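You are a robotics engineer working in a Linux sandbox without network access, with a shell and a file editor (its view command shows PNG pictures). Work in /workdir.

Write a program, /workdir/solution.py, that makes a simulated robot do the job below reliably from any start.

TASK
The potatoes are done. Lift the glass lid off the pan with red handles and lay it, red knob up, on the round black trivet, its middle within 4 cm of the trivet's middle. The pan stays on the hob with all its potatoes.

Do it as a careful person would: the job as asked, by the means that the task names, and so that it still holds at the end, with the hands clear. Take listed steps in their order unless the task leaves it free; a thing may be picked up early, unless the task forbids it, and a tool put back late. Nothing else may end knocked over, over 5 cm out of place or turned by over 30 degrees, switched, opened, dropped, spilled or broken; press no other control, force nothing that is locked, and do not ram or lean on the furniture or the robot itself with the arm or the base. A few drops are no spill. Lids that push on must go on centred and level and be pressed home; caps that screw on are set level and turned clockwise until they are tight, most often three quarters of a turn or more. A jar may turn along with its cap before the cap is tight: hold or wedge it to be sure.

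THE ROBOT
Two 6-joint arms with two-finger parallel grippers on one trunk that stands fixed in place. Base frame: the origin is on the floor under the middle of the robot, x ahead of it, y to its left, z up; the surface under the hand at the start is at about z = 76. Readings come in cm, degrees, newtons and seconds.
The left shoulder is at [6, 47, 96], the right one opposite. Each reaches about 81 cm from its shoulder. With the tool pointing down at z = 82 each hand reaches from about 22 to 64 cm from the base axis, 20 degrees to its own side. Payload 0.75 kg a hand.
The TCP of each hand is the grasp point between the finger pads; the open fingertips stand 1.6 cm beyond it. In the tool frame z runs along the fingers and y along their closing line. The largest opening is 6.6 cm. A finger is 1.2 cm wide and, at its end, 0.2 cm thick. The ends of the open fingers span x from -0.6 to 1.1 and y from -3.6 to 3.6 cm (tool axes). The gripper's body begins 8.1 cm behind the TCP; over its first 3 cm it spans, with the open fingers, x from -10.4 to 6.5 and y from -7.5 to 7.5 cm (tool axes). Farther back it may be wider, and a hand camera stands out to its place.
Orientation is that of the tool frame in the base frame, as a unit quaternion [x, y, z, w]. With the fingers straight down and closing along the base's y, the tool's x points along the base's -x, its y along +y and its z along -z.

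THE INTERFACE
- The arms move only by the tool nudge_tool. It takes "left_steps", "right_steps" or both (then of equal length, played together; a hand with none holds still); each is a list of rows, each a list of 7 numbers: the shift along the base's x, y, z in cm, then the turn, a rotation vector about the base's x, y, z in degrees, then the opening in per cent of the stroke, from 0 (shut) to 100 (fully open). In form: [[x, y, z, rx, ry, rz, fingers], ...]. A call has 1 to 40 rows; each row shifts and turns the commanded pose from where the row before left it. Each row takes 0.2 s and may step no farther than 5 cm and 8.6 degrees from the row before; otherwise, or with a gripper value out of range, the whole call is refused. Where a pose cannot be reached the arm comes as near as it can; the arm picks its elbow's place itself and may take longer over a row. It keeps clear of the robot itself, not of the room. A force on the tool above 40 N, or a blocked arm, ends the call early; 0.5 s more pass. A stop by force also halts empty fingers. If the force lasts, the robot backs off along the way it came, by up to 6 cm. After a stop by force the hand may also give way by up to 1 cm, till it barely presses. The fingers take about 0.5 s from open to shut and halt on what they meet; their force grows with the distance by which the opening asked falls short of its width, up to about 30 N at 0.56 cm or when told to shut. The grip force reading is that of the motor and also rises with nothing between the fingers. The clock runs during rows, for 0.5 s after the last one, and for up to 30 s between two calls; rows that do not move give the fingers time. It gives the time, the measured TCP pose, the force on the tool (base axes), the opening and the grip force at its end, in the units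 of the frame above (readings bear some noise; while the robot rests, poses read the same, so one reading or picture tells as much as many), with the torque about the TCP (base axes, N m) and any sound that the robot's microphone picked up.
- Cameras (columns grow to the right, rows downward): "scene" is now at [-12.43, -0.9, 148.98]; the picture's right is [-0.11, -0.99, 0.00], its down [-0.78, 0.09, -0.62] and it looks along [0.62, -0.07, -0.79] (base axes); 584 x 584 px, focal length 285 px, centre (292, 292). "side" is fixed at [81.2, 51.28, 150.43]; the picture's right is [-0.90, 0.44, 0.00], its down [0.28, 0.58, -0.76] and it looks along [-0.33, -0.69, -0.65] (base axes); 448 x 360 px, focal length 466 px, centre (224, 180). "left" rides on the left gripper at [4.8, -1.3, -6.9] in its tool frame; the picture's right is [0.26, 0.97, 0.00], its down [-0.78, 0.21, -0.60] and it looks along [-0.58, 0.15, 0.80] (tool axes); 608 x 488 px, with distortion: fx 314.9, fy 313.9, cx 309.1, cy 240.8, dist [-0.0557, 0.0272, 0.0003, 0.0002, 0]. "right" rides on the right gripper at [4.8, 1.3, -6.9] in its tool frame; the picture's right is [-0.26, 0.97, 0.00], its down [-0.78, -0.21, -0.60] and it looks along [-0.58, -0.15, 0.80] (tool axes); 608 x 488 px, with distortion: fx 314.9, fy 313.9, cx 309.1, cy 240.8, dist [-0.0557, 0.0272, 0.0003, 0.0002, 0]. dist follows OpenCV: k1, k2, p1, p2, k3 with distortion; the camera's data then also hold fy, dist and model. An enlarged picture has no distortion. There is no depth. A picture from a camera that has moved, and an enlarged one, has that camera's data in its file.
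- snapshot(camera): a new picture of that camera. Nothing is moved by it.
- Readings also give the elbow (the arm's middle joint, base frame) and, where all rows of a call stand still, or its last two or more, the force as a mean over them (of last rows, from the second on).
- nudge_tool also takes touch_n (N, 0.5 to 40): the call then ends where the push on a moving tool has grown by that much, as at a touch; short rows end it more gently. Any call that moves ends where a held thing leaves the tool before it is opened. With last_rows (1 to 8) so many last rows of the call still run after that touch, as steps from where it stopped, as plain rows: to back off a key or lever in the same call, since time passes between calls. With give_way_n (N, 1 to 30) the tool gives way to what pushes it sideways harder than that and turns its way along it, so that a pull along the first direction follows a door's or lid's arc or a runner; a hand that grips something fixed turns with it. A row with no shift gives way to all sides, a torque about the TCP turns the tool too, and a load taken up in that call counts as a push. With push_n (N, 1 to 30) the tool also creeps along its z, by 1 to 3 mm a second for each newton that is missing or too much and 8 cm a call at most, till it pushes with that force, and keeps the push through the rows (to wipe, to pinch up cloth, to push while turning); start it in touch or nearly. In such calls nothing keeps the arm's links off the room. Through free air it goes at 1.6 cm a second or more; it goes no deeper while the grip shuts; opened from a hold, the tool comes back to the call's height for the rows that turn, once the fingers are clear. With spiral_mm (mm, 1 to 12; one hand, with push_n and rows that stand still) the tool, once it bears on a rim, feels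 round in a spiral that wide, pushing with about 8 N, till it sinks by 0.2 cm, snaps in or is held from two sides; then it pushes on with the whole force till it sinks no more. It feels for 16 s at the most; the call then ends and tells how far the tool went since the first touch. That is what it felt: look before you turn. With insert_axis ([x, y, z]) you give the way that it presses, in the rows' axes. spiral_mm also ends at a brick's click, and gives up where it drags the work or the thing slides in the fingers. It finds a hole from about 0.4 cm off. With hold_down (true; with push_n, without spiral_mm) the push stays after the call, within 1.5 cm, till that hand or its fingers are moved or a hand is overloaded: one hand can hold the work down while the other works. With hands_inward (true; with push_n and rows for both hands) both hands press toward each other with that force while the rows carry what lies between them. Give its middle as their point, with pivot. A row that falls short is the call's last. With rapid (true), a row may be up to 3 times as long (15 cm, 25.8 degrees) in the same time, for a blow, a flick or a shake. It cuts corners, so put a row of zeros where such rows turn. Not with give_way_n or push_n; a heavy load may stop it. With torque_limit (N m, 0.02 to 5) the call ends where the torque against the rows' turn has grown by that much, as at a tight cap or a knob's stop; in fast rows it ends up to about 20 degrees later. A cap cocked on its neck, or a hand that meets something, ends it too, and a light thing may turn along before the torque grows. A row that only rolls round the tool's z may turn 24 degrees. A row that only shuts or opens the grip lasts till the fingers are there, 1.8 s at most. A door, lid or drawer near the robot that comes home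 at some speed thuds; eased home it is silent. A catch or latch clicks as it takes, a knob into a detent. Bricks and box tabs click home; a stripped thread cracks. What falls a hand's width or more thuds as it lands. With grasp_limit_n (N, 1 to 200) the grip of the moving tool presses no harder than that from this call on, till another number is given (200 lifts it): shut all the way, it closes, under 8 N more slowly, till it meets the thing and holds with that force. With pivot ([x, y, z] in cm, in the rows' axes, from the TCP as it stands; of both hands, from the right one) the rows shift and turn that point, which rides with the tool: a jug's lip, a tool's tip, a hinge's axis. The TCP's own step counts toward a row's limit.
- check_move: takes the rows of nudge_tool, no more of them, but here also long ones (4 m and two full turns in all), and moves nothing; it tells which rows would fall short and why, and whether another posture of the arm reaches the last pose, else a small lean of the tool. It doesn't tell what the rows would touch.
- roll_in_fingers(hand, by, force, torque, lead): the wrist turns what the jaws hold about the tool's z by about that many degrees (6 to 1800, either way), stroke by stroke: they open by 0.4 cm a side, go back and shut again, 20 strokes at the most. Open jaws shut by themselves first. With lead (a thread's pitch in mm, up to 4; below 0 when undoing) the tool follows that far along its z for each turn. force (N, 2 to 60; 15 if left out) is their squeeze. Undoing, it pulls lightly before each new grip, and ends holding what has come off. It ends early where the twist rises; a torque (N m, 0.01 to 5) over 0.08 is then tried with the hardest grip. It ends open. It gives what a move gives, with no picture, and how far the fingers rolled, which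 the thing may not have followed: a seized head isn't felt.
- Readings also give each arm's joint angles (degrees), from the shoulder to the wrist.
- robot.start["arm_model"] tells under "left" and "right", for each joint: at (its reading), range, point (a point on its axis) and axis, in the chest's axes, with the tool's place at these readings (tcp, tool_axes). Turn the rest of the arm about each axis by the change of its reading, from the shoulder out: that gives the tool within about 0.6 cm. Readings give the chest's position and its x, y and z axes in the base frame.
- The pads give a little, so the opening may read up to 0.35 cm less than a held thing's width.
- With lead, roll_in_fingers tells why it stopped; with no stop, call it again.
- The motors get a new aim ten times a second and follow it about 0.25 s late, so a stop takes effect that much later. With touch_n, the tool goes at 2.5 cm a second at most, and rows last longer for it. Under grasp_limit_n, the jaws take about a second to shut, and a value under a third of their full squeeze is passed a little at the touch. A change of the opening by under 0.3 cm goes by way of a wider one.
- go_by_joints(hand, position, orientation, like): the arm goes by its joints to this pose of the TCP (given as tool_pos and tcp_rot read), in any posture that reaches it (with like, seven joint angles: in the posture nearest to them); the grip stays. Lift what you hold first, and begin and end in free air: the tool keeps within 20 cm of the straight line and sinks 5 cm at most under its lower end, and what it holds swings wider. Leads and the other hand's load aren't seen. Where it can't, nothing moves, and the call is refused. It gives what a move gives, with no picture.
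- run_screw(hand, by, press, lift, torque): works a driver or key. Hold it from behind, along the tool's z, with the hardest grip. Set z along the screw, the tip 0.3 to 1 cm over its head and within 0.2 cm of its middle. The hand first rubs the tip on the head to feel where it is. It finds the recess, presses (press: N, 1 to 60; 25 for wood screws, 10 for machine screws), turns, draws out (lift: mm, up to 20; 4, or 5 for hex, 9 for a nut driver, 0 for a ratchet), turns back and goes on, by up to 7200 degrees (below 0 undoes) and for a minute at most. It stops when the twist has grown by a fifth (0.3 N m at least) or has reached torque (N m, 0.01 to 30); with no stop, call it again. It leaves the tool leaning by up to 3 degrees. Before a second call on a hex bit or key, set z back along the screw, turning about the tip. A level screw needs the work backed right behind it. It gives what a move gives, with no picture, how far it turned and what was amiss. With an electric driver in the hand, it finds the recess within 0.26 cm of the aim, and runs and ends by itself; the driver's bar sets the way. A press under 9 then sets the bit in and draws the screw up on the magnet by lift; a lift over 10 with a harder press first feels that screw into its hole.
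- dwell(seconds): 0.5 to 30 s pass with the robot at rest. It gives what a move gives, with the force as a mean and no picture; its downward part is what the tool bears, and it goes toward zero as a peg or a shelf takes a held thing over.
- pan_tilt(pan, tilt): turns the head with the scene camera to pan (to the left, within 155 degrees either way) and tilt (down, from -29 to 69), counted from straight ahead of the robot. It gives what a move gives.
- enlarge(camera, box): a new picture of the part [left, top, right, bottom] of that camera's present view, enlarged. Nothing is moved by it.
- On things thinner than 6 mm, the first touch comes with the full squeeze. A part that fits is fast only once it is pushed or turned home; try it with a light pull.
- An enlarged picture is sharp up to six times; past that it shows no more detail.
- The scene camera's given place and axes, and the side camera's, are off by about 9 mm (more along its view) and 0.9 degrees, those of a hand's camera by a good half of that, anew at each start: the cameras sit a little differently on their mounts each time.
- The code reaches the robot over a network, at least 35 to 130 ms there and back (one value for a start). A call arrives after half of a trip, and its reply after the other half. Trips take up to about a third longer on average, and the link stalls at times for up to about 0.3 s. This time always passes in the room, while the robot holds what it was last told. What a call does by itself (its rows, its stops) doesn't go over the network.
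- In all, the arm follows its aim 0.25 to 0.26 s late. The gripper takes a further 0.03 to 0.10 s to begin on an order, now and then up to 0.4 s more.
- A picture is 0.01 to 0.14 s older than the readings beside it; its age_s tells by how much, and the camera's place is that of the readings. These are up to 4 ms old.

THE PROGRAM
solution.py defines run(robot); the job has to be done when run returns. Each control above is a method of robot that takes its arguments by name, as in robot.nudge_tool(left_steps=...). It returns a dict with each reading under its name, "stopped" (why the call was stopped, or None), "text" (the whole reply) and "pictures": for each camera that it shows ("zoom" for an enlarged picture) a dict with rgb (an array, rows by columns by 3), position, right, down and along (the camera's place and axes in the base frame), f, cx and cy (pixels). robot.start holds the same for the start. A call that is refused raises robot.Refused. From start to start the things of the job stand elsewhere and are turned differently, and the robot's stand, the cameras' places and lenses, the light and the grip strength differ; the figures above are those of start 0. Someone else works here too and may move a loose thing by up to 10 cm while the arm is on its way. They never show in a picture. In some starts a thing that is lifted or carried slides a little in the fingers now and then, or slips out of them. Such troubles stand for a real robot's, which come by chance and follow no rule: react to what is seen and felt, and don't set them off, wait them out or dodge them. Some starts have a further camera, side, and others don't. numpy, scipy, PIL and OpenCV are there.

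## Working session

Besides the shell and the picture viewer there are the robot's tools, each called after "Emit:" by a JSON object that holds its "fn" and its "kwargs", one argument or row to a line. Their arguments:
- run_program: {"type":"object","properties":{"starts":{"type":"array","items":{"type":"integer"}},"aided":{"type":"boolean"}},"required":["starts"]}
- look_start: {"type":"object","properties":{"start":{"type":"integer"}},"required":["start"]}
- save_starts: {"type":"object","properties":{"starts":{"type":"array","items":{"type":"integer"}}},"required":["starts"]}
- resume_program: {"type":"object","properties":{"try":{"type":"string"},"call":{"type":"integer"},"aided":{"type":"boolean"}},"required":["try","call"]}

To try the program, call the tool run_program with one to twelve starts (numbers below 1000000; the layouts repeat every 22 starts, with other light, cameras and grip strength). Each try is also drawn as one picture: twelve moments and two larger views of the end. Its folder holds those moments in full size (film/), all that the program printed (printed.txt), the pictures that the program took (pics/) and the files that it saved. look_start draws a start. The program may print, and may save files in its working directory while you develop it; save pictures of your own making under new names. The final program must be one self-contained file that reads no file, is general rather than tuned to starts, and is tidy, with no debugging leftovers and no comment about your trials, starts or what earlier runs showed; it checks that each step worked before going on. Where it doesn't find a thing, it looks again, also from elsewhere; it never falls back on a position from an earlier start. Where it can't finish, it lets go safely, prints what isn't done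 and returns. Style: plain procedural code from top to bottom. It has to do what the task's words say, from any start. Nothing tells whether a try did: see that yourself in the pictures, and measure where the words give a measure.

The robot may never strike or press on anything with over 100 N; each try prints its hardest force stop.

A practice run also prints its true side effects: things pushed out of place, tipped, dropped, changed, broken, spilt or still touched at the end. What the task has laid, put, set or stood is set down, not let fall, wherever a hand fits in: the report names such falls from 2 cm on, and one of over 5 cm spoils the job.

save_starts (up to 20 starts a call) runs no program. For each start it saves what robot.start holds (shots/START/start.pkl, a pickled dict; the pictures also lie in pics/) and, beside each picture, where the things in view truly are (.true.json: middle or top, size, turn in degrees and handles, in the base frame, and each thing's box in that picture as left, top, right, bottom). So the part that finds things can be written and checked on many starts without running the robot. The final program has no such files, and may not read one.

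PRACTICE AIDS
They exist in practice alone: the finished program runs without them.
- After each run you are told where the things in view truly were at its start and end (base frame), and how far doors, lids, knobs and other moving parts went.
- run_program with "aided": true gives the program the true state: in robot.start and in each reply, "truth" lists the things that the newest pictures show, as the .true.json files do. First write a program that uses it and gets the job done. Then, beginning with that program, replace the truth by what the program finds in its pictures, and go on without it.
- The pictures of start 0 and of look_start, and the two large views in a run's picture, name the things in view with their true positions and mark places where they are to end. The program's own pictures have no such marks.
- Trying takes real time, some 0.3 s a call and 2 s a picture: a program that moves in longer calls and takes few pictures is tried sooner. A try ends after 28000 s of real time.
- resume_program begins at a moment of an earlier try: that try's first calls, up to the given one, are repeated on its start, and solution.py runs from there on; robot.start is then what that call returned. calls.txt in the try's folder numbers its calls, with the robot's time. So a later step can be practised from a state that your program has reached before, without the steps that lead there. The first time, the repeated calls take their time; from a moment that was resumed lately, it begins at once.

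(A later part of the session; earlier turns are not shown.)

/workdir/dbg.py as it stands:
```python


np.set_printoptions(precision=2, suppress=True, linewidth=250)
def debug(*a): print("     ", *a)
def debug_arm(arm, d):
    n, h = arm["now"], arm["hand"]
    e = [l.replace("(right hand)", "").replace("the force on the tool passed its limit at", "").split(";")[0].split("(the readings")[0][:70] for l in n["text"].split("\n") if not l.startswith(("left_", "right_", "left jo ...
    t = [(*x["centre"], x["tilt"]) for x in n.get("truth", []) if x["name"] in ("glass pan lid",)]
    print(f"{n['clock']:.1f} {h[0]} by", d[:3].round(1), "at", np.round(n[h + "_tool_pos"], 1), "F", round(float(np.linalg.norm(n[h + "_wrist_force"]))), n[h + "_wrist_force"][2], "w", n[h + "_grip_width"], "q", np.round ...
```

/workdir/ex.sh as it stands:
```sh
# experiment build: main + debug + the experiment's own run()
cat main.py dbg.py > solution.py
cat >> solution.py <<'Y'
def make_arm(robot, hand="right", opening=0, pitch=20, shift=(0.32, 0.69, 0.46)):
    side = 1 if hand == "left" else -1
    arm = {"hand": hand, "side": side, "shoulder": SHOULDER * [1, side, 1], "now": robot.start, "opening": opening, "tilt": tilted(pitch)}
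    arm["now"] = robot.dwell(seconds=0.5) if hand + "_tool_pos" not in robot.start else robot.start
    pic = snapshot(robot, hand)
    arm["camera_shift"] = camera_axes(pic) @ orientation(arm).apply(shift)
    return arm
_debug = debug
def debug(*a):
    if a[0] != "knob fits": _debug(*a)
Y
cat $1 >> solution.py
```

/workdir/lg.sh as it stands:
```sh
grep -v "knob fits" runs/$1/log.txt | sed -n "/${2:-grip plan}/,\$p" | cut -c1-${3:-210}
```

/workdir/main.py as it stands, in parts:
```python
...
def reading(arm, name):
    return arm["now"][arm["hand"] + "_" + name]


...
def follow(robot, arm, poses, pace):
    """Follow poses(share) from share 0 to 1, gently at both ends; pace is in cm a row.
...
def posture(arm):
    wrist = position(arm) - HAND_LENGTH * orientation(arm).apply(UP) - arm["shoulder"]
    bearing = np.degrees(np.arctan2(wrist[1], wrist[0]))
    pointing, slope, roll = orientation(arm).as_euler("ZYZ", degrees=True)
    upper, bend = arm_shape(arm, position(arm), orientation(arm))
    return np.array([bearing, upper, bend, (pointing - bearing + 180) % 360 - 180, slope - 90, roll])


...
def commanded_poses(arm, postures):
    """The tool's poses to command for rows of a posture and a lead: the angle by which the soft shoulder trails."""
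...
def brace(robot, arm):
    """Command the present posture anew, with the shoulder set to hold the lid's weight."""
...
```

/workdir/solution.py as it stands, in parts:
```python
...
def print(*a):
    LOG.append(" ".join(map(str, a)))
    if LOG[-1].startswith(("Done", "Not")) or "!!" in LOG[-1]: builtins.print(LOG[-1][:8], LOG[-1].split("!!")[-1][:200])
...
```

```bash
cd /workdir; sh lg.sh 024_start2 "grip plan" 190 | tail -60; echo ======; sh lg.sh 024_start4 "grip plan" 190 | tail -60
```

```text
      grip plan [-0.4  0.  -0.8] 20.659999999999997 [0. 0. 0.]
22.7 r by [ 4.2  6.7 -2.2] at [63.4 -9.1 99.5] F 19 2.5 w 6.61 q [ 28  36  73  82  18 -88] (69.7, -4.7, 93.0, 0)  
      in tool [ 0.44 -0.87  9.33] [-0.94 -0.03 -0.34]
      grip plan [-0.4  0.  -0.9] 20.929999999999996 [0. 0. 0.]
25.2 r by [ 2.8  2.4 -1.7] at [66.2 -6.7 97.8] F 21 5.3 w 6.61 q [ 30  45  60  69  16 -74] (69.7, -4.7, 93.0, 0)  
      in tool [ 0.3  -0.47  5.23] [-0.95 -0.03 -0.32]
      grip plan [-0.4  0.  -1. ] 21.199999999999996 [0. 0. 0.]
28.5 r by [ 2.5  2.1 -1.7] at [68.8 -4.6 96. ] F 26 5.0 w 6.61 q [ 31  55  46  47  16 -50] (69.7, -4.7, 93.0, 0)  
      in tool [-0.19 -0.22  1.35] [-0.91 -0.01 -0.41]
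32.9 r by [ 1.7  1.3 -1. ] at [70.6 -3.3 94.8] F 31 3.6 w 6.61 q [ 32  65  28  27  22 -29] (69.7, -4.7, 93.0, 0)  
      in tool [-0.36 -0.23 -1.31] [-0.91 -0.02 -0.41]
35.0 r by [0. 0. 0.] at [70.6 -3.3 94.8] F 7 3.5 w 4.55 q [ 32  65  28  27  22 -29] (69.7, -4.6, 93.0, 0)  
35.8 r by [0. 0. 0.] at [70.6 -3.3 94.8] F 4 -3.2 w 4.55 q [ 32  65  28  26  22 -28] (69.6, -4.6, 93.0, 0)  
38.7 r by [-0.3 -0.2  4.5] at [70.5 -3.5 96.9] F 12 -9.7 w 4.55 q [ 32  67  18  19  31 -20] (69.5, -4.6, 95.2, 0)  
      posture [31.5 12.4  7.6 10.7 24.2  0.3] off [ 0.1  2.   0.9 -0.4 -2.5 -0.1]
      in tool [-0.47 -0.03 -1.3 ] [-0.9  -0.01 -0.43]
42.0 r by [ 0.2 -0.  -3.1] at [70.5 -3.6 94.9] F 1 0.2 w 4.55 q [ 32  65  26  22  25 -24] (69.6, -4.8, 93.2, 1) !! ['stopped in row 12 :  40 N ']
      posture [31.6 14.5 15.8 10.  23.7  0.2] off [ 0.3  1.2  4.7 -0.9 -2.5 -0.2]
42.8 r by [0. 0. 0.] at [70.5 -3.7 94.9] F 21 -5.1 w 4.55 q [ 32  65  26  22  25 -24] (69.6, -4.8, 93.2, 1)  
44.2 r by [-0.   0.1  1.3] at [70.5 -3.7 94.9] F 9 -1.6 w 4.55 q [ 32  64  27  22  24 -25] (69.6, -4.8, 93.2, 1) !! ['stopped in row 5 :  40 N ']
      posture [31.6 14.7 16.3  9.9 23.6  0. ] off [ 0.2  0.9  4.2 -0.8 -2.4 -0. ]
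45.0 r by [0. 0. 0.] at [70.5 -3.7 94.9] F 21 -4.7 w 4.55 q [ 32  64  27  22  24 -25] (69.6, -4.8, 93.2, 1)  
46.4 r by [-0.   0.2  1.3] at [70.5 -3.7 94.9] F 5 -1.3 w 4.55 q [ 32  64  27  22  24 -25] (69.6, -4.8, 93.1, 1) !! ['stopped in row 5 :  40 N ']
      posture [31.5 14.8 16.3 10.  23.7  0. ] off [ 0.3  0.9  4.2 -0.9 -2.5 -0. ]
47.2 r by [0. 0. 0.] at [70.5 -3.7 94.9] F 22 -3.7 w 4.55 q [ 32  64  27  23  24 -25] (69.6, -4.8, 93.1, 1)  
48.9 r by [0.  0.2 1.3] at [70.4 -3.6 94.8] F 20 -2.3 w 4.55 q [ 32  64  28  23  24 -26] (69.5, -4.8, 93.0, 0) !! ['stopped in row 6 :  40 N ']
      posture [31.6 15.  16.9 10.1 23.6  0.1] off [ 0.3  0.7  3.5 -1.  -2.4 -0.1]
49.7 r by [0. 0. 0.] at [70.4 -3.7 94.8] F 22 -3.9 w 4.55 q [ 32  64  28  24  24 -26] (69.5, -4.8, 93.0, 0)  
51.9 r by [0.  0.1 1.4] at [70.5 -3.6 94.8] F 39 -8.7 w 4.55 q [ 32  63  31  27  19 -29] (69.6, -4.8, 93.0, 0)  
      posture [31.7 16.2 20.7  9.3 21.4  0.1] off [ 0.1 -0.5 -0.3 -0.2 -0.2 -0.1]
      lower [69.74 -4.32 95.7 ] off [-0.03 -0.12] lag 0.37
54.3 r by [ 0.1  0.1 -6.4] at [70.7 -3.4 94.8] F 14 13.3 w 4.55 q [ 32  63  32  29  16 -31] (69.7, -4.7, 93.0, 0)  
      posture [32.  16.  21.6  8.  19.1  0.1] off [ 0.1 -1.8  0.6 -0.1  2.1 -0.1]
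      lower [69.94 -4.13 95.68] off [0.17 0.07] lag 2.85
      in tool [-0.33 -0.05 -1.3 ] [-0.93 -0.03 -0.35]
56.5 r by [0. 0. 0.] at [70.8 -3.4 94.7] F 15 12.9 w 6.6 q [ 32  63  32  28  16 -30] (69.7, -4.7, 93.0, 0)  
57.3 r by [0. 0. 0.] at [70.8 -3.5 94.7] F 8 -3.3 w 6.6 q [ 32  63  32  27  16 -29] (69.7, -4.7, 93.0, 0)  
63.3 r by [-6.5 -5.4  7. ] at [ 64.4  -8.5 101.5] F 25 -5.2 w 6.6 q [ 28  38  67  67  19 -73] (69.7, -4.7, 93.0, 0)  
64.4 r by [-0.2 -0.4  1.2] at [ 64.3  -9.  102.3] F 12 -7.2 w 6.6 q [ 28  36  67  63  20 -68] (69.7, -4.7, 93.0, 0)  
70.0 r by [-32.3 -49.    3.7] at [ 32.  -58.3 109.1] F 8 -0.8 w 6.6 q [-26 -14  99   3  95 -75] (69.7, -4.7, 93.0, 0)  
      trivet [ 31.42 -17.91  77.4 ] 0.99 1.0
      trivet [ 31.38 -18.03  77.4 ] 1.0 0.99
      laid? [69.51 -5.92 95.22] [56.91 10.74  5.4 ] [0.02 0.02 1.  ]
Not done: the lid does not lie on the trivet.
======
      in tool [-0.62  0.24  2.18] [-0.91  0.07 -0.42]
29.5 r by [ 1.7  1.6 -0.6] at [74.4 -8.5 95.5] F 26 4.2 w 6.58 q [ 27  66  26  29  20 -31] (74.7, -9.7, 93.0, 0)  
      in tool [-0.58  0.03 -0.46] [-0.91  0.06 -0.41]
31.4 r by [0. 0. 0.] at [74.4 -8.5 95.5] F 10 4.8 w 4.72 q [ 27  66  25  29  21 -31] (74.7, -9.7, 93.0, 0)  
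32.1 r by [0. 0. 0.] at [74.3 -8.5 95.5] F 17 -2.4 w 4.72 q [ 27  66  25  28  21 -30] (74.7, -9.7, 93.0, 0)  
34.7 r by [-0.3 -0.1  3.7] at [74.1 -8.6 99.3] F 19 -2.8 w 4.72 q [ 27  66  18  21  28 -23] (74.3, -9.8, 96.7, 1)  
      posture [26.9 13.7  8.2 10.6 19.8 -0.2] off [ 0.  -0.7 -0.8 -0.2 -0.7  0. ]
      in tool [-0.62 -0.04 -0.42] [-0.92  0.05 -0.39]
      spot offset [0. 0. 0.] room 1.3183808370388093
41.0 r by [-36.3   3.7  -1.8] at [38.1 -4.9 97. ] F 26 -10.6 w 4.72 q [ 35  67  21  70 119 -96] (39.0, -5.9, 95.6, 5)  
      posture [ 34.7  11.5   8.8 120.3  18.9   2. ] off [ 0.2  1.4 -0.3 -0.3  0.2 -2. ]
43.9 r by [-6.5 -2.9 22.9] at [ 37.7  -4.8 100.7] F 9 -1.3 w 4.72 q [ 35  64  20  72 120 -91] (38.5, -5.9, 99.2, 5) !! ['stopped in row 12 :  40 N ']
      posture [ 34.8  15.2   8.8 119.2  19.1   2.5] off [ 0.1 20.3 -0.3 -8.2 -0.1 -2.5]
44.7 r by [0. 0. 0.] at [ 37.8  -4.9 100.2] F 11 -7.9 w 4.72 q [ 35  64  21  71 120 -91] (38.6, -6.0, 98.7, 4)  
51.5 r by [-6.2 -2.9 20.8] at [ 32.8  -7.  120.5] F 17 -5.5 w 4.71 q [ 35  43  21  80 117 -69] (33.5, -8.2, 118.7, 4)  
      posture [ 34.9  36.2  10.  111.2  20.    0.7] off [ 0.  -0.7 -1.5 -0.2 -0.9 -0.7]
60.0 r by [  1.6   0.2 -28.5] at [33.6 -7.2 96. ] F 11 -2.5 w 4.71 q [  35   46   64   62  107 -117] (34.6, -7.7, 94.7, 5)  
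61.5 r by [  1.6   0.2 -28.5] at [32.8 -7.9 93.7] F 11 -3.8 w 4.71 q [  35   46   68   60  105 -122] (33.9, -8.2, 92.5, 5)  
      posture [ 34.9  33.3  57.2 117.3  19.2   1.5] off [ 0.   0.7 -0.2 -0.6 -0.2 -1.5]
63.7 r by [-0.6 -2.6 -0.5] at [ 32.  -10.4  92.1] F 26 -11.1 w 4.71 q [  33   42   79   59  101 -129] (33.2, -10.6, 90.8, 6)  
      posture [ 32.7  36.9  67.6 117.2  19.6   0.2] off [-0.2 -0.1  0.4 -0.4 -0.6 -0.2]
      in tool [-0.52 -0.02 -0.56] [-0.91  0.05 -0.42]
      rim [ 33.01 -10.01  87.15] [0.64 0.55 0.  ] 0.5166666666666667
      trivet [ 32.34 -10.43  77.4 ] 0.89 0.88
      spot offset [0. 0. 0.] room 1.3906240924475597
      shift [-0.67 -0.42 -0.  ]
66.1 r by [-0.8 -0.5 -4.5] at [ 31.3 -11.   89.6] F 3 0.8 w 4.71 q [  32   43   83   58   98 -133] (32.5, -11.1, 88.4, 5)  
      posture [ 32.3  36.5  72.2 116.1  19.7   0.3] off [-0.1 -0.3  0.1 -0.6 -0.7 -0.3]
      lower [ 31.64 -11.15  90.3 ] off [-0.06 -0.17] lag 0.05
67.7 r by [ 0.1  0.1 -2.5] at [ 31.4 -10.8  87. ] F 3 0.9 w 4.71 q [  32   45   84   59   95 -135] (32.6, -11.0, 85.8, 5)  
      posture [ 32.2  34.1  73.2 114.7  20.    0.3] off [-0.1 -0.3  0.  -0.5 -1.  -0.3]
      lower [ 31.7  -11.02  87.72] off [ 0.01 -0.05] lag -0.04
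69.2 r by [ 0.   0.1 -2.5] at [ 31.3 -10.8  84.6] F 2 -0.1 w 4.71 q [  32   48   85   60   93 -138] (32.5, -11.0, 83.3, 5)  
      posture [ 32.1  31.4  73.7 113.9  19.9   0.4] off [-0.2 -0.2  0.1 -0.9 -0.8 -0.4]
      lower [ 31.58 -11.02  85.24] off [-0.11 -0.04] lag -0.02
70.4 r by [ 0.1  0.  -1. ] at [ 31.4 -10.8  83.6] F 1 0.5 w 4.71 q [  32   49   85   60   92 -138] (32.6, -10.9, 82.3, 5)  
      posture [ 32.   30.2  73.8 113.3  19.8   0.3] off [-0.1 -0.3  0.  -0.8 -0.8 -0.3]
      lower [ 31.65 -10.99  84.26] off [-0.05 -0.02] lag 0.0
71.6 r by [ 0.  0. -1.] at [ 31.4 -10.8  82.6] F 3 0.3 w 4.71 q [  32   50   85   60   91 -139] (32.7, -10.8, 81.3, 5)  
      posture [ 31.9  29.   73.8 112.8  19.7   0.2] off [-0.1 -0.2  0.1 -0.8 -0.7 -0.2]
      lower [ 31.71 -10.95  83.26] off [0.01 0.03] lag 0.01
72.7 r by [ 0. -0. -1.] at [ 31.4 -10.7  81.8] F 2 1.2 w 4.71 q [  32   51   85   61   90 -140] (32.8, -10.8, 80.5, 4)  
      posture [ 31.8  28.2  74.1 112.   19.9   0.1] off [-0.2 -0.6 -0.  -0.5 -0.9 -0.1]
      lower [ 31.75 -10.9   82.44] off [0.05 0.07] lag 0.18
73.9 r by [-0. -0. -1.] at [ 31.6 -10.7  81.2] F 7 6.5 w 4.7 q [  32   52   86   62   89 -139] (33.0, -11.0, 79.9, 2)  
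      posture [ 31.5  27.4  74.2 111.4  19.3   1.5] off [ 0.  -0.9  0.  -0.4 -0.3 -1.5]
      lower [ 31.88 -10.9   81.89] off [0.18 0.08] lag 0.64
75.1 r by [-0.1 -0.  -1. ] at [ 31.6 -10.6  80.9] F 16 15.2 w 4.76 q [  32   52   86   62   89 -140] (33.0, -10.9, 79.7, 1)  
      posture [ 31.5  26.7  74.3 110.7  18.5   0.9] off [ 0.  -1.3  0.2 -0.2  0.5 -0.9]
      lower [ 31.86 -10.78  81.6 ] off [0.16 0.19] lag 1.34
      in tool [-0.59 -0.01 -0.66] [-0.94  0.02 -0.35]
76.9 r by [0. 0. 0.] at [ 31.6 -10.5  80.7] F 13 12.6 w 6.61 q [  32   52   86   62   88 -141] (33.0, -10.9, 79.7, 1)  
77.7 r by [0. 0. 0.] at [ 31.7 -10.6  80.8] F 11 -6.6 w 6.61 q [  32   52   86   62   89 -141] (33.0, -10.9, 79.7, 1)  
81.0 r by [-0.3 -0.2 10.9] at [ 31.7 -10.6  91.3] F 9 -8.5 w 6.61 q [  32   40   84   60   97 -131] (33.0, -10.9, 79.7, 1)  
      posture [ 32.   39.   73.3 113.6  19.7  -0.6] off [ 0.2 -1.4 -0.9  0.7 -0.6  0.9]
87.4 r by [  0.3 -47.4  14.7] at [ 32.1 -57.5 107.8] F 15 -8.9 w 6.61 q [-22 -14 102  -1  93 -73] (33.0, -10.9, 79.7, 1)  
      trivet [ 32.57 -10.44  77.4 ] 0.7 0.47
      trivet [ 32.5  -10.49  77.4 ] 0.77 0.71
      laid? [ 32.32 -10.63  83.04] [-0.02 -0.18  5.4 ] [ 0.01 -0.01  1.  ]
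Done: the lid lies on the trivet.
```

```bash
cd /workdir; sh lg.sh 023_start0 "grip plan" 190 | tail -60; ls runs
```

```text
45.2 r by [0. 0. 0.] at [ 31.4   2.4 100.2] F 19 -2.5 w 4.06 q [ 45  57  29  64 108 -86] (33.0, 1.2, 98.4, 10)  
46.9 r by [-3.1 -2.5 13.1] at [ 31.1   2.2 101.4] F 2 -0.9 w 4.06 q [ 45  57  29  65 109 -84] (32.6, 0.9, 99.5, 11) !! ['stopped in row 6 (right hand): the force on the tool passed its limit
      posture [ 44.8  22.2  17.8 108.8  24.8  10.4] off [  0.2  11.2  -2.5  -4.    0.2 -10.4]
47.7 r by [0. 0. 0.] at [ 31.1   2.  100.8] F 28 -2.2 w 4.06 q [ 45  57  30  64 109 -84] (32.7, 0.8, 99.0, 12)  
49.9 r by [-2.8 -2.1 12.1] at [ 29.2   0.6 111.8] F 13 -12.3 w 4.06 q [ 45  47  27  68 110 -79] (30.9, -0.5, 110.0, 4)  
      posture [ 44.9  32.1  16.  105.4  25.6   2.6] off [ 0.1  1.3 -0.7 -0.6 -0.6 -2.6]
57.1 r by [  0.7   0.7 -22.2] at [28.8  0.3 92.7] F 3 0.7 w 4.06 q [  45   47   64   60   93 -116] (30.4, -0.8, 90.9, 1)  
      posture [ 44.9  32.3  52.9 104.3  26.2  -1.3] off [ 0.1 -1.9 -0.2  0.4 -1.2  1.3]
      in tool [-0.27  0.02 -2.61] [-0.85 -0.05 -0.52]
      rim [28.93 -1.36 88.49] [-1.78 -0.49  0.  ] 0.6555555555555556
      trivet [28.62 -0.67 77.4 ] 0.68 0.69
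      spot offset [1.95 0.   0.  ] room 1.11828761774159
      shift [ 1.64  0.69 -0.  ]
59.1 r by [1.9 0.7 0. ] at [30.3  0.9 92.2] F 17 -2.1 w 4.06 q [  44   48   64   62   90 -115] (31.8, -0.3, 90.4, 1)  
      posture [ 43.9  31.7  52.9 100.6  26.1  -0.9] off [-0.2 -1.7 -0.9 -0.1 -1.1  0.9]
      in tool [-0.23 -0.05 -2.63] [-0.85 -0.05 -0.52]
      rim [30.28 -0.9  87.96] [-1.87 -0.51  0.  ] 0.5666666666666667
      trivet [28.62 -0.67 77.4 ] 0.71 0.78
      spot offset [1.95 0.   0.  ] room 1.1174355240577896
      shift [ 0.29  0.22 -0.  ]
61.0 r by [ 0.1  0.1 -1.6] at [30.6  1.  90.8] F 6 -0.1 w 4.06 q [  44   48   65   62   87 -116] (32.0, -0.2, 89.0, 1)  
      posture [43.7 31.  54.1 99.2 26.3 -1.2] off [-0.1 -1.7 -0.1  0.1 -1.3  1.2]
      lower [32.41 -0.28 92.22] off [-0.02 -0.12] lag 1.16
62.5 r by [ 0.1  0.2 -2.5] at [30.7  1.2 88.5] F 2 0.0 w 4.06 q [  44   50   66   63   85 -118] (32.1, 0.0, 86.7, 1)  
      posture [43.7 28.9 55.1 98.  26.2 -1.3] off [-0.1 -1.6  0.3  0.  -1.2  1.3]
      lower [32.54 -0.12 89.84] off [0.1  0.05] lag 1.28
64.1 r by [ 0.1  0.1 -2.5] at [30.7  1.3 86. ] F 4 0.3 w 4.04 q [  44   52   68   64   83 -121] (32.1, 0.0, 84.2, 1)  
      posture [43.7 26.8 56.2 96.9 26.  -1.5] off [-0.1 -1.4  0.5 -0.2 -1.1  1.5]
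      lower [32.51 -0.06 87.34] off [0.08 0.1 ] lag 1.28
65.7 r by [ 0.1  0.1 -2.5] at [30.7  1.3 83.4] F 3 1.3 w 4.04 q [  44   54   69   65   80 -124] (31.9, -0.1, 81.6, 1)  
      posture [43.7 24.8 57.8 95.5 26.1 -1.1] off [-0.1 -1.8 -0.1 -0.  -1.1  1.1]
      lower [32.4  -0.14 84.8 ] off [-0.04  0.02] lag 1.24
66.9 r by [ 0.1  0.  -1. ] at [30.7  1.4 82.7] F 4 1.4 w 4.04 q [  44   55   69   66   80 -124] (31.9, 0.0, 80.9, 3)  
      posture [43.7 24.1 58.  94.9 26.1 -1.1] off [-0.2 -2.1 -0.2  0.1 -1.1  1.1]
      lower [32.44 -0.1  84.05] off [0.01 0.06] lag 1.49
68.1 r by [ 0.  0. -1.] at [30.7  1.4 81.8] F 8 5.0 w 4.04 q [  44   56   69   66   79 -125] (31.9, 0.1, 80.0, 2)  
      posture [43.8 23.1 58.  94.5 26.  -1.4] off [-0.3 -2.1 -0.1  0.  -1.   1.4]
      lower [32.39 -0.04 83.19] off [-0.04  0.12] lag 1.63
69.3 r by [ 0.1 -0.  -1. ] at [30.7  1.7 81.8] F 15 12.0 w 4.0 q [  44   56   69   67   78 -125] (31.9, 0.2, 80.0, 2)  
      posture [43.8 22.8 58.  93.7 25.  -1.1] off [-0.4 -2.7  0.1  0.3  0.   1.1]
      lower [32.4   0.18 83.11] off [-0.03  0.34] lag 2.55
70.5 r by [ 0.1 -0.2 -1. ] at [30.7  1.9 81.8] F 18 18.0 w 4.0 q [  44   56   70   69   78 -126] (31.9, 0.4, 80.0, 2)  
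      posture [43.8 22.7 58.4 92.7 24.  -1.5] off [-0.6 -3.5  0.3  0.8  1.   1.5]
      lower [32.43  0.38 83.11] off [-0.01  0.54] lag 3.55
      in tool [-0.19  0.04 -2.72] [-0.85 -0.06 -0.52]
72.6 r by [0. 0. 0.] at [31.   2.1 81.7] F 15 14.8 w 6.56 q [  44   57   70   70   78 -127] (31.9, 0.4, 80.0, 2)  
73.4 r by [0. 0. 0.] at [31.   2.  81.7] F 23 -9.1 w 6.56 q [  44   57   70   69   78 -126] (31.9, 0.4, 80.0, 2)  
76.4 r by [-0.4 -0.4 10. ] at [30.8  1.8 91.2] F 8 -7.6 w 6.56 q [  44   48   67   66   85 -116] (31.9, 0.4, 80.0, 2)  
      posture [43.7 31.2 55.4 96.1 23.8 -1.3] off [-0.   0.2 -0.6 -0.3 -0.1 -0.7]
84.0 r by [  1.2 -59.8  14.8] at [ 32.  -57.5 108.3] F 11 -7.5 w 6.56 q [-22 -15 102   0  93 -74] (31.9, 0.4, 80.0, 2)  
      trivet [28.94 -0.6  77.4 ] 0.47 0.28
      trivet [ 55.68 -18.46  77.4 ] 0.55 0.24
      trivet [ 54.58 -16.35  77.4 ] 0.47 0.26
      trivet [29.5  -0.94 77.4 ] 0.43 0.22
94.3 l by [ -1.9 -35.8  11.5] at [ 30.2  22.3 118. ] F 21 -15.1 w 6.6 q [ 38  -2  71  14 106 -66] (31.9, 0.4, 80.0, 2)  
      trivet [29.87 -2.03 77.4 ] 0.47 0.32
      trivet [29.92 -2.07 77.4 ] 0.49 0.38
99.5 l by [  1.8  35.7 -12. ] at [ 31.8  57.7 106.4] F 5 4.7 w 6.6 q [-23 -15 106   1  90 -73] (31.9, 0.4, 80.0, 2)  
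      laid? [30.45 -0.16 83.28] [0.98 1.91 5.2 ] [0.03 0.01 1.  ]
Done: the lid lies on the trivet.
003_start0
004_start0
005_start0
006_start0
006_start1
006_start2
006_start3
006_start4
006_start5
006_start6
006_start7
007_start0
008_start0
009_start0
010_start0
010_start4
011_start0
012_start0
012_start4
013_start0
014_start0
015_start0
016_start0
017_start0
017_start4
018_start0
019_start0
020_start0
021_start0
022_start4
023_start0
023_start4
024_start2
024_start4
```

```bash
cd /workdir; cut -c1-110 runs/024_start2/calls.txt | head -50; cat e5.py; cat runs/024_start2/printed.txt | head -30
```

```text
1 8.6 s nudge_tool
2 9.4 s nudge_tool
3 12.3 s nudge_tool
4 13.6 s pan_tilt
5 13.7 s snapshot
6 13.7 s enlarge
7 14.3 s enlarge
8 14.4 s snapshot
9 19.5 s nudge_tool
10 19.5 s snapshot
11 19.6 s snapshot
12 22.7 s nudge_tool
13 22.8 s snapshot
14 25.2 s nudge_tool
15 25.2 s snapshot
16 28.5 s nudge_tool
17 28.6 s snapshot
18 32.9 s nudge_tool
19 33.0 s snapshot
20 35.0 s nudge_tool
21 35.8 s go_by_joints
22 38.7 s nudge_tool
23 38.8 s snapshot
24 42.0 s nudge_tool
25 42.8 s go_by_joints
26 44.2 s nudge_tool
27 45.0 s go_by_joints
28 46.4 s nudge_tool
29 47.2 s go_by_joints
30 48.9 s nudge_tool
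31 49.7 s go_by_joints
32 51.9 s nudge_tool
33 54.3 s nudge_tool
34 54.4 s snapshot
35 56.5 s nudge_tool
36 57.3 s go_by_joints
37 63.3 s nudge_tool
38 64.4 s nudge_tool
39 70.0 s nudge_tool
40 71.1 s pan_tilt
41 71.2 s snapshot
42 71.2 s enlarge
43 71.9 s enlarge
def show(arm, tag):
    q = reading(arm, "joint angles"); F = np.array(reading(arm, "wrist_force"))
    b = np.radians(q[0]); t = [(*x["centre"], x["tilt"]) for x in arm["now"].get("truth", []) if x["name"] in ("glass pan lid",)]
    print(tag, f"{arm['now']['clock']:.1f} u {78.69 - q[1]:.1f} b {q[3] - 11.3:.1f} cmd", arm["posture"][[1, 2, 4]], f"Fr {F[0] * np.cos(b) + F[1] * np.sin(b):.0f} Fz {F[2]:.0f} |{np.linalg.norm(F):.0f}|", *t, "STOP" if arm["now"]["stopped"] else "")
def run(robot):
    global debug_arm, debug
    arm = make_arm(robot, pitch=20)
    debug_arm = lambda *a: None
    debug = lambda *a: None
    brace(robot, arm); show(arm, "brace")
    def go(d, pace=1.3):
        ok = change_posture(robot, arm, [d], pace); show(arm, str(d))
        if not ok: brace(robot, arm); show(arm, "brace")
        return ok
    go([14, 0, 0, 0, 0], 2.0)
    go([0, 0, 18, 0, 0])
    go([0, 0, -2, 0, 0])
    for k in range(4): go([0, 0, -0.5, 0, 0.7])
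    for k in range(5): go([0, 2, -0.7, 0, 0])
42.0 r b  ['stopped in row 12 :  40 N ']
44.2 r b  ['stopped in row 5 :  40 N ']
46.4 r b  ['stopped in row 5 :  40 N ']
48.9 r b  ['stopped in row 6 :  40 N ']
Not done Not done: the lid does not lie on the trivet.
```

```bash
cd /workdir; cat > e6.py <<'E'
def show(arm, tag):
    q = reading(arm, "joint angles"); F = np.array(reading(arm, "wrist_force"))
    b = np.radians(q[0]); t = [(*x["centre"], x["tilt"]) for x in arm["now"].get("truth", []) if x["name"] in ("glass pan lid",)]
    print(tag, f"{arm['now']['clock']:.1f} u {78.69 - q[1]:.1f} b {q[3] - 11.3:.1f} p {posture(arm)[4]:.1f} cmd", arm["posture"][[1, 2, 4]], arm["lead"], f"Fr {F[0] * np.cos(b) + F[1] * np.sin(b):.0f} Fz {F[2]:.0f} |{np.linalg.norm(F):.0f}|", *t, "STOP" if arm["now"]["stopped"] else "")
def step(robot, arm, d, lead, pace=0.8):
    start = arm["posture"]; goal = start + d
    path = interp1d([0, 1], np.c_[[start, goal], [arm["lead"], lead]], axis=0)
    arm["posture"], arm["lead"] = goal, lead
    follow(robot, arm, lambda s: commanded_poses(arm, path(np.clip(s, 0, 1))), pace)
    show(arm, str(d))
def wait(robot, arm, s):
    arm["now"] = robot.dwell(seconds=s); show(arm, "dwell")
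def run(robot):
    global debug_arm, debug
    arm = make_arm(robot, pitch=20)
    debug_arm = lambda *a: None
    debug = lambda *a: None
    brace(robot, arm); show(arm, "brace")
    z = np.zeros(6)
    step(robot, arm, z, 4.0)
    step(robot, arm, z, 5.5)
    step(robot, arm, np.array([0, 0, -4, 0, 0, 0]), 5.5)
    step(robot, arm, np.array([0, 0, -4, 0, 0, 0]), 5.5)
    for k in range(3): wait(robot, arm, 2)
    step(robot, arm, z, 7)
    for k in range(2): wait(robot, arm, 2)
E
sh ex.sh e6.py
```

```text
(no output)
```

Emit:
{"fn": "resume_program", "kwargs": {
  "try": "024_start2",
  "call": 20,
  "aided": true
}}

```text
start 2: the program ran to its end; ended at 57 s after 12 calls; force stops 2, the hardest at 40 N; side effects: pan lid is still touched; picture: runs/025_start2/film.png
truly, at the start (base frame, cm): glass pan lid middle [69.7, -4.7, 93.0], turned -90.0 degrees; trivet middle [31.7, -16.7, 76.9], turned -48.0 degrees; more heat key middle [51.4, -6.0, 82.2], slid to -0.0 (shut 0.0, open 0.2); less heat key middle [51.5, 5.0, 82.2], slid to -0.0 (shut 0.0, open 0.2); hob power key middle [51.3, -14.3, 82.2], slid to -0.0 (shut 0.0, open 0.2); skimmer middle [51.5, -51.0, 76.9], turned 88.0 degrees; induction hob middle [65.0, -4.9, 79.1], turned -90.0 degrees; two-handled pan middle [69.8, -4.7, 86.2], turned -107.0 degrees; teaspoon middle [65.5, -34.0, 76.7], turned -6.0 degrees; sauce bowl middle [71.0, -47.5, 79.4], turned -90.0 degrees
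truly, at the end (base frame, cm): glass pan lid middle [69.4, -4.8, 93.5], turned -89.0 degrees; trivet middle [31.7, -16.7, 76.9], turned -48.0 degrees; two-handled pan middle [69.6, -4.7, 86.2], turned -107.0 degrees; induction hob middle [65.0, -4.9, 79.1], turned -90.0 degrees; more heat key middle [51.4, -6.0, 82.2], slid to -0.0 (shut 0.0, open 0.2); less heat key middle [51.5, 5.0, 82.2], slid to -0.0 (shut 0.0, open 0.2); hob power key middle [51.3, -14.3, 82.2], slid to -0.0 (shut 0.0, open 0.2); clear water bottle middle [77.2, -27.2, 88.1], turned -90.0 degrees; teaspoon middle [65.5, -34.0, 76.7], turned -6.0 degrees; blue bottle cap middle [82.5, -35.0, 76.8], turned -90.0 degrees; serving plate middle [60.0, 54.3, 77.2], turned -90.0 degrees
truly, parts that move: more heat key slides from 0 (shut) to 2 (open) mm: -0 at the start, -0 to -0 on the way, -0 at the end; less heat key slides from 0 (shut) to 2 (open) mm: -0 at the start, -0 to -0 on the way, -0 at the end; hob power key slides from 0 (shut) to 2 (open) mm: -0 at the start, -0 to -0 on the way, -0 at the end
brace 35.9 u 14.1 b 16.7 p 21.5 cmd [14.36 16.92 21.58] 2.5 Fr 17 Fz -4 |18| (69.7, -4.6, 93.0, 0) 
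[0. 0. 0. 0. 0. 0.] 37.4 u 14.2 b 16.7 p 21.9 cmd [14.36 16.92 21.58] 4.0 Fr 31 Fz -10 |33| (69.6, -4.6, 93.0, 0) 
[0. 0. 0. 0. 0. 0.] 39.3 u 14.3 b 16.8 p 22.0 cmd [14.36 16.92 21.58] 5.5 Fr -9 Fz -1 |9| (69.6, -4.7, 93.0, 0) STOP
[ 0  0 -4  0  0  0] 41.0 u 14.0 b 15.3 p 23.5 cmd [14.36 12.92 21.58] 5.5 Fr -7 Fz -7 |10| (69.6, -4.8, 93.1, 0) 
[ 0  0 -4  0  0  0] 42.8 u 13.8 b 13.4 p 25.1 cmd [14.36  8.92 21.58] 5.5 Fr 5 Fz -12 |13| (69.5, -4.8, 93.4, 2) 
dwell 45.4 u 14.0 b 13.5 p 25.1 cmd [14.36  8.92 21.58] 5.5 Fr 14 Fz -11 |18| (69.4, -4.8, 93.5, 2) 
dwell 47.9 u 14.0 b 13.5 p 25.0 cmd [14.36  8.92 21.58] 5.5 Fr 14 Fz -11 |18| (69.4, -4.8, 93.6, 2) 
dwell 50.5 u 14.1 b 13.5 p 25.0 cmd [14.36  8.92 21.58] 5.5 Fr 14 Fz -9 |16| (69.4, -4.8, 93.7, 2) 
[0. 0. 0. 0. 0. 0.] 51.7 u 14.2 b 13.8 p 25.3 cmd [14.36  8.92 21.58] 7 Fr -18 Fz -3 |18| (69.4, -4.8, 93.5, 2) STOP
dwell 54.3 u 14.1 b 13.7 p 25.4 cmd [14.36  8.92 21.58] 7 Fr -14 Fz -2 |15| (69.4, -4.8, 93.5, 2) 
dwell 56.9 u 14.1 b 13.6 p 25.4 cmd [14.36  8.92 21.58] 7 Fr -11 Fz -2 |11| (69.4, -4.8, 93.5, 2)
```

```bash
cd /workdir; python - <<'E'
s=open('e6.py').read()
s=s[:s.index("    z = np.zeros(6)")]+'''    z = np.zeros(6)
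    for k in range(6): step(robot, arm, np.array([0, 0, -1.4, 0, 0, 0]), 2.5)
    for k in range(2): wait(robot, arm, 3)
    for k in range(3): step(robot, arm, z, 3.5 + k)
    for k in range(6): step(robot, arm, np.array([0, 0, 0, 18, 0, 0]), 5.5, 2.5)
    wait(robot, arm, 3)
'''
open('e6.py','w').write(s)
E
sh ex.sh e6.py
```

```text
(no output)
```

Emit:
{"fn": "resume_program", "kwargs": {
  "try": "024_start2",
  "call": 20,
  "aided": true
}}

```text
start 2: the program ran to its end; ended at 68 s after 20 calls; force stops 2, the hardest at 40 N; side effects: pan lid is still touched; picture: runs/026_start2/film.png
truly, at the start (base frame, cm): glass pan lid middle [69.7, -4.7, 93.0], turned -90.0 degrees; trivet middle [31.7, -16.7, 76.9], turned -48.0 degrees; more heat key middle [51.4, -6.0, 82.2], slid to -0.0 (shut 0.0, open 0.2); less heat key middle [51.5, 5.0, 82.2], slid to -0.0 (shut 0.0, open 0.2); hob power key middle [51.3, -14.3, 82.2], slid to -0.0 (shut 0.0, open 0.2); skimmer middle [51.5, -51.0, 76.9], turned 88.0 degrees; induction hob middle [65.0, -4.9, 79.1], turned -90.0 degrees; two-handled pan middle [69.8, -4.7, 86.2], turned -107.0 degrees; teaspoon middle [65.5, -34.0, 76.7], turned -6.0 degrees; sauce bowl middle [71.0, -47.5, 79.4], turned -90.0 degrees
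truly, at the end (base frame, cm): glass pan lid middle [42.5, -7.0, 90.6], turned 17.0 degrees; trivet middle [31.7, -16.7, 76.9], turned -48.0 degrees; more heat key middle [51.4, -6.0, 82.2], slid to -0.0 (shut 0.0, open 0.2); hob power key middle [51.3, -14.3, 82.2], slid to -0.0 (shut 0.0, open 0.2); less heat key middle [51.5, 5.0, 82.2], slid to -0.0 (shut 0.0, open 0.2); induction hob middle [65.0, -4.9, 79.1], turned -90.0 degrees; baby potato middle [67.2, -0.6, 84.2], turned -20.0 degrees; baby potato middle [68.1, -11.2, 84.0], turned -115.0 degrees; two-handled pan middle [69.7, -4.7, 86.2], turned -107.0 degrees; baby potato middle [74.0, -3.0, 84.1], turned -55.0 degrees; serving plate middle [60.0, 54.3, 77.2], turned -90.0 degrees; teaspoon middle [65.5, -34.0, 76.7], turned -6.0 degrees; clear water bottle middle [77.2, -27.2, 88.1], turned -90.0 degrees
truly, parts that move: more heat key slides from 0 (shut) to 2 (open) mm: -0 at the start, -0 to -0 on the way, -0 at the end; less heat key slides from 0 (shut) to 2 (open) mm: -0 at the start, -0 to -0 on the way, -0 at the end; hob power key slides from 0 (shut) to 2 (open) mm: -0 at the start, -0 to -0 on the way, -0 at the end; dial turns from 0 (shut) to 355 (open) degrees: 0 at the start, 0 to 0 on the way, 0 at the end
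brace 35.9 u 14.0 b 16.4 p 21.8 cmd [14.36 16.92 21.58] 2.5 Fr 7 Fz -4 |8| (69.6, -4.6, 93.0, 0) 
[ 0.   0.  -1.4  0.   0.   0. ] 37.0 u 14.0 b 16.1 p 22.2 cmd [14.36 15.52 21.58] 2.5 Fr -8 Fz -5 |10| (69.6, -4.6, 93.0, 0) 
[ 0.   0.  -1.4  0.   0.   0. ] 38.2 u 13.6 b 14.5 p 23.0 cmd [14.36 14.12 21.58] 2.5 Fr -22 Fz -7 |23| (69.6, -4.6, 93.3, 0) 
[ 0.   0.  -1.4  0.   0.   0. ] 39.4 u 13.3 b 12.8 p 23.3 cmd [14.36 12.72 21.58] 2.5 Fr -19 Fz -8 |21| (69.5, -4.6, 93.7, 1) 
[ 0.   0.  -1.4  0.   0.   0. ] 40.5 u 13.2 b 12.0 p 23.7 cmd [14.36 11.32 21.58] 2.5 Fr -14 Fz -10 |18| (69.5, -4.7, 93.9, 1) 
[ 0.   0.  -1.4  0.   0.   0. ] 41.7 u 13.1 b 11.2 p 23.9 cmd [14.36  9.92 21.58] 2.5 Fr 7 Fz -11 |13| (69.4, -4.6, 94.2, 1) 
[ 0.   0.  -1.4  0.   0.   0. ] 42.9 u 12.9 b 10.7 p 24.5 cmd [14.36  8.52 21.58] 2.5 Fr 0 Fz -13 |13| (69.3, -4.7, 94.1, 2) 
dwell 46.5 u 13.1 b 10.5 p 24.3 cmd [14.36  8.52 21.58] 2.5 Fr 6 Fz -11 |13| (69.4, -4.7, 94.4, 2) 
dwell 50.0 u 13.2 b 10.4 p 24.1 cmd [14.36  8.52 21.58] 2.5 Fr 7 Fz -12 |14| (69.4, -4.7, 94.6, 1) 
[0. 0. 0. 0. 0. 0.] 51.4 u 12.7 b 8.1 p 23.7 cmd [14.36  8.52 21.58] 3.5 Fr 17 Fz -12 |21| (69.4, -4.6, 95.5, 1) 
[0. 0. 0. 0. 0. 0.] 52.9 u 12.5 b 7.7 p 24.1 cmd [14.36  8.52 21.58] 4.5 Fr 9 Fz -16 |18| (69.4, -4.7, 95.6, 1) 
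[0. 0. 0. 0. 0. 0.] 54.4 u 13.3 b 9.7 p 24.2 cmd [14.36  8.52 21.58] 5.5 Fr 12 Fz -1 |13| (69.3, -4.7, 95.1, 1) STOP
[ 0  0  0 18  0  0] 56.0 u 13.2 b 11.0 p 25.3 cmd [14.36  8.52 21.58] 5.5 Fr -3 Fz -6 |7| (65.7, -1.6, 93.8, 1) 
[ 0  0  0 18  0  0] 57.6 u 14.2 b 13.3 p 25.4 cmd [14.36  8.52 21.58] 5.5 Fr 14 Fz -5 |15| (60.9, 0.4, 93.5, 3) 
[ 0  0  0 18  0  0] 59.2 u 15.4 b 15.8 p 26.3 cmd [14.36  8.52 21.58] 5.5 Fr 27 Fz -5 |27| (55.6, 1.0, 93.3, 4) 
[ 0  0  0 18  0  0] 60.8 u 16.8 b 18.6 p 27.2 cmd [14.36  8.52 21.58] 5.5 Fr 24 Fz -5 |25| (50.4, -0.2, 92.8, 5) 
[ 0  0  0 18  0  0] 62.7 u 17.5 b 21.1 p 28.3 cmd [14.36  8.52 21.58] 5.5 Fr 14 Fz -1 |14| (46.0, -3.0, 91.8, 11) STOP
[ 0  0  0 18  0  0] 64.3 u 17.6 b 23.3 p 29.0 cmd [14.36  8.52 21.58] 5.5 Fr 1 Fz -6 |6| (42.5, -7.0, 90.6, 12) 
dwell 67.9 u 17.7 b 23.4 p 28.9 cmd [14.36  8.52 21.58] 5.5 Fr 9 Fz -4 |10| (42.5, -7.0, 90.6, 12)
```

```bash
cd /workdir; python - <<'E'
s=open('e6.py').read()
s=s[:s.index("    z = np.zeros(6)")]+'''    z = np.zeros(6)
    step(robot, arm, np.array([0, 0, 0, 0, -2.5, 0]), 2.5)
    for k in range(3): step(robot, arm, np.array([0, 0, -2.8, 0, -0.5, 0]), 2.5)
    for k in range(2): wait(robot, arm, 3)
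    for k in range(7): step(robot, arm, np.array([0, 0, 0, 110/7, 0, 0]), 2.5, 2.5)
    wait(robot, arm, 3)
    for k in range(4): step(robot, arm, np.array([0, 1, 0, 0, 0, 0]), 3.8, 0.8)
'''
open('e6.py','w').write(s)
E
sh ex.sh e6.py
```

```text
(no output)
```

Emit:
{"fn": "resume_program", "kwargs": {
  "try": "024_start2",
  "call": 20,
  "aided": true
}}

```text
start 2: the program ran to its end; ended at 70 s after 20 calls; force stops 0; side effects: pan lid is still touched; picture: runs/027_start2/film.png
truly, at the start (base frame, cm): glass pan lid middle [69.7, -4.7, 93.0], turned -90.0 degrees; trivet middle [31.7, -16.7, 76.9], turned -48.0 degrees; more heat key middle [51.4, -6.0, 82.2], slid to -0.0 (shut 0.0, open 0.2); less heat key middle [51.5, 5.0, 82.2], slid to -0.0 (shut 0.0, open 0.2); hob power key middle [51.3, -14.3, 82.2], slid to -0.0 (shut 0.0, open 0.2); skimmer middle [51.5, -51.0, 76.9], turned 88.0 degrees; induction hob middle [65.0, -4.9, 79.1], turned -90.0 degrees; two-handled pan middle [69.8, -4.7, 86.2], turned -107.0 degrees; teaspoon middle [65.5, -34.0, 76.7], turned -6.0 degrees; sauce bowl middle [71.0, -47.5, 79.4], turned -90.0 degrees
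truly, at the end (base frame, cm): glass pan lid middle [40.9, -7.9, 102.0], turned 16.0 degrees; trivet middle [31.7, -16.7, 76.9], turned -48.0 degrees; more heat key middle [51.4, -6.0, 82.2], slid to -0.0 (shut 0.0, open 0.2); hob power key middle [51.3, -14.3, 82.2], slid to -0.0 (shut 0.0, open 0.2); less heat key middle [51.5, 5.0, 82.2], slid to -0.0 (shut 0.0, open 0.2); two-handled pan middle [69.8, -4.7, 86.2], turned -107.0 degrees; induction hob middle [65.0, -4.9, 79.1], turned -90.0 degrees; baby potato middle [74.0, -3.0, 84.1], turned -55.0 degrees; serving plate middle [60.0, 54.3, 77.2], turned -90.0 degrees
truly, parts that move: more heat key slides from 0 (shut) to 2 (open) mm: -0 at the start, -0 to -0 on the way, -0 at the end; less heat key slides from 0 (shut) to 2 (open) mm: -0 at the start, -0 to -0 on the way, -0 at the end; hob power key slides from 0 (shut) to 2 (open) mm: -0 at the start, -0 to -0 on the way, -0 at the end; dial turns from 0 (shut) to 355 (open) degrees: 0 at the start, 0 to 0 on the way, 0 at the end
brace 35.9 u 14.0 b 16.4 p 21.8 cmd [14.36 16.92 21.58] 2.5 Fr 7 Fz -4 |8| (69.6, -4.6, 93.0, 0) 
[ 0.   0.   0.   0.  -2.5  0. ] 37.0 u 13.9 b 16.3 p 20.2 cmd [14.36 16.92 19.08] 2.5 Fr -18 Fz -2 |19| (69.8, -4.5, 93.4, 1) 
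[ 0.   0.  -2.8  0.  -0.5  0. ] 38.6 u 13.6 b 14.4 p 20.3 cmd [14.36 14.12 18.58] 2.5 Fr -18 Fz -8 |20| (69.8, -4.4, 94.1, 1) 
[ 0.   0.  -2.8  0.  -0.5  0. ] 40.2 u 13.3 b 12.3 p 20.4 cmd [14.36 11.32 18.08] 2.5 Fr 4 Fz -9 |10| (69.8, -4.4, 94.8, 1) 
[ 0.   0.  -2.8  0.  -0.5  0. ] 41.9 u 12.1 b 7.8 p 20.3 cmd [14.36  8.52 17.58] 2.5 Fr -7 Fz -9 |12| (69.9, -4.3, 96.3, 1) 
dwell 45.5 u 12.2 b 6.9 p 19.8 cmd [14.36  8.52 17.58] 2.5 Fr -3 Fz -8 |9| (69.9, -4.3, 96.7, 2) 
dwell 49.0 u 12.2 b 6.8 p 19.7 cmd [14.36  8.52 17.58] 2.5 Fr -1 Fz -9 |9| (69.9, -4.3, 96.8, 2) 
[ 0.    0.    0.   15.71  0.    0.  ] 50.6 u 13.2 b 9.8 p 19.4 cmd [14.36  8.52 17.58] 2.5 Fr 20 Fz -11 |23| (66.4, -1.2, 96.2, 1) 
[ 0.    0.    0.   15.71  0.    0.  ] 52.2 u 13.1 b 9.6 p 19.8 cmd [14.36  8.52 17.58] 2.5 Fr 21 Fz -10 |23| (62.1, 0.8, 96.0, 1) 
[ 0.    0.    0.   15.71  0.    0.  ] 53.8 u 13.2 b 9.4 p 19.3 cmd [14.36  8.52 17.58] 2.5 Fr 25 Fz -9 |27| (57.3, 1.7, 96.0, 1) 
[ 0.    0.    0.   15.71  0.    0.  ] 55.3 u 13.2 b 10.4 p 19.1 cmd [14.36  8.52 17.58] 2.5 Fr 3 Fz -12 |12| (52.3, 1.3, 95.8, 2) 
[ 0.    0.    0.   15.71  0.    0.  ] 57.2 u 13.0 b 9.1 p 18.6 cmd [14.36  8.52 17.58] 2.5 Fr 15 Fz -10 |18| (47.8, -0.3, 96.5, 2) 
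[ 0.    0.    0.   15.71  0.    0.  ] 59.3 u 13.5 b 10.5 p 17.7 cmd [14.36  8.52 17.58] 2.5 Fr -3 Fz -13 |14| (43.9, -3.4, 96.2, 4) 
[ 0.    0.    0.   15.71  0.    0.  ] 60.9 u 13.4 b 9.6 p 17.2 cmd [14.36  8.52 17.58] 2.5 Fr -2 Fz -12 |12| (40.9, -7.1, 96.7, 4) 
dwell 64.5 u 13.5 b 9.5 p 17.2 cmd [14.36  8.52 17.58] 2.5 Fr 1 Fz -10 |10| (40.9, -7.2, 96.9, 4) 
[0 1 0 0 0 0] 66.0 u 15.3 b 9.5 p 18.0 cmd [15.36  8.52 17.58] 3.8 Fr -0 Fz -14 |14| (40.8, -7.3, 98.4, 3) 
[0 1 0 0 0 0] 67.2 u 16.3 b 9.5 p 18.2 cmd [16.36  8.52 17.58] 3.8 Fr 12 Fz -11 |16| (40.6, -7.4, 99.4, 3) 
[0 1 0 0 0 0] 68.9 u 16.7 b 7.6 p 18.1 cmd [17.36  8.52 17.58] 3.8 Fr -4 Fz -12 |12| (41.0, -7.8, 101.3, 2) 
[0 1 0 0 0 0] 70.1 u 17.2 b 7.2 p 18.1 cmd [18.36  8.52 17.58] 3.8 Fr 13 Fz -11 |17| (40.9, -7.9, 102.0, 2)
```

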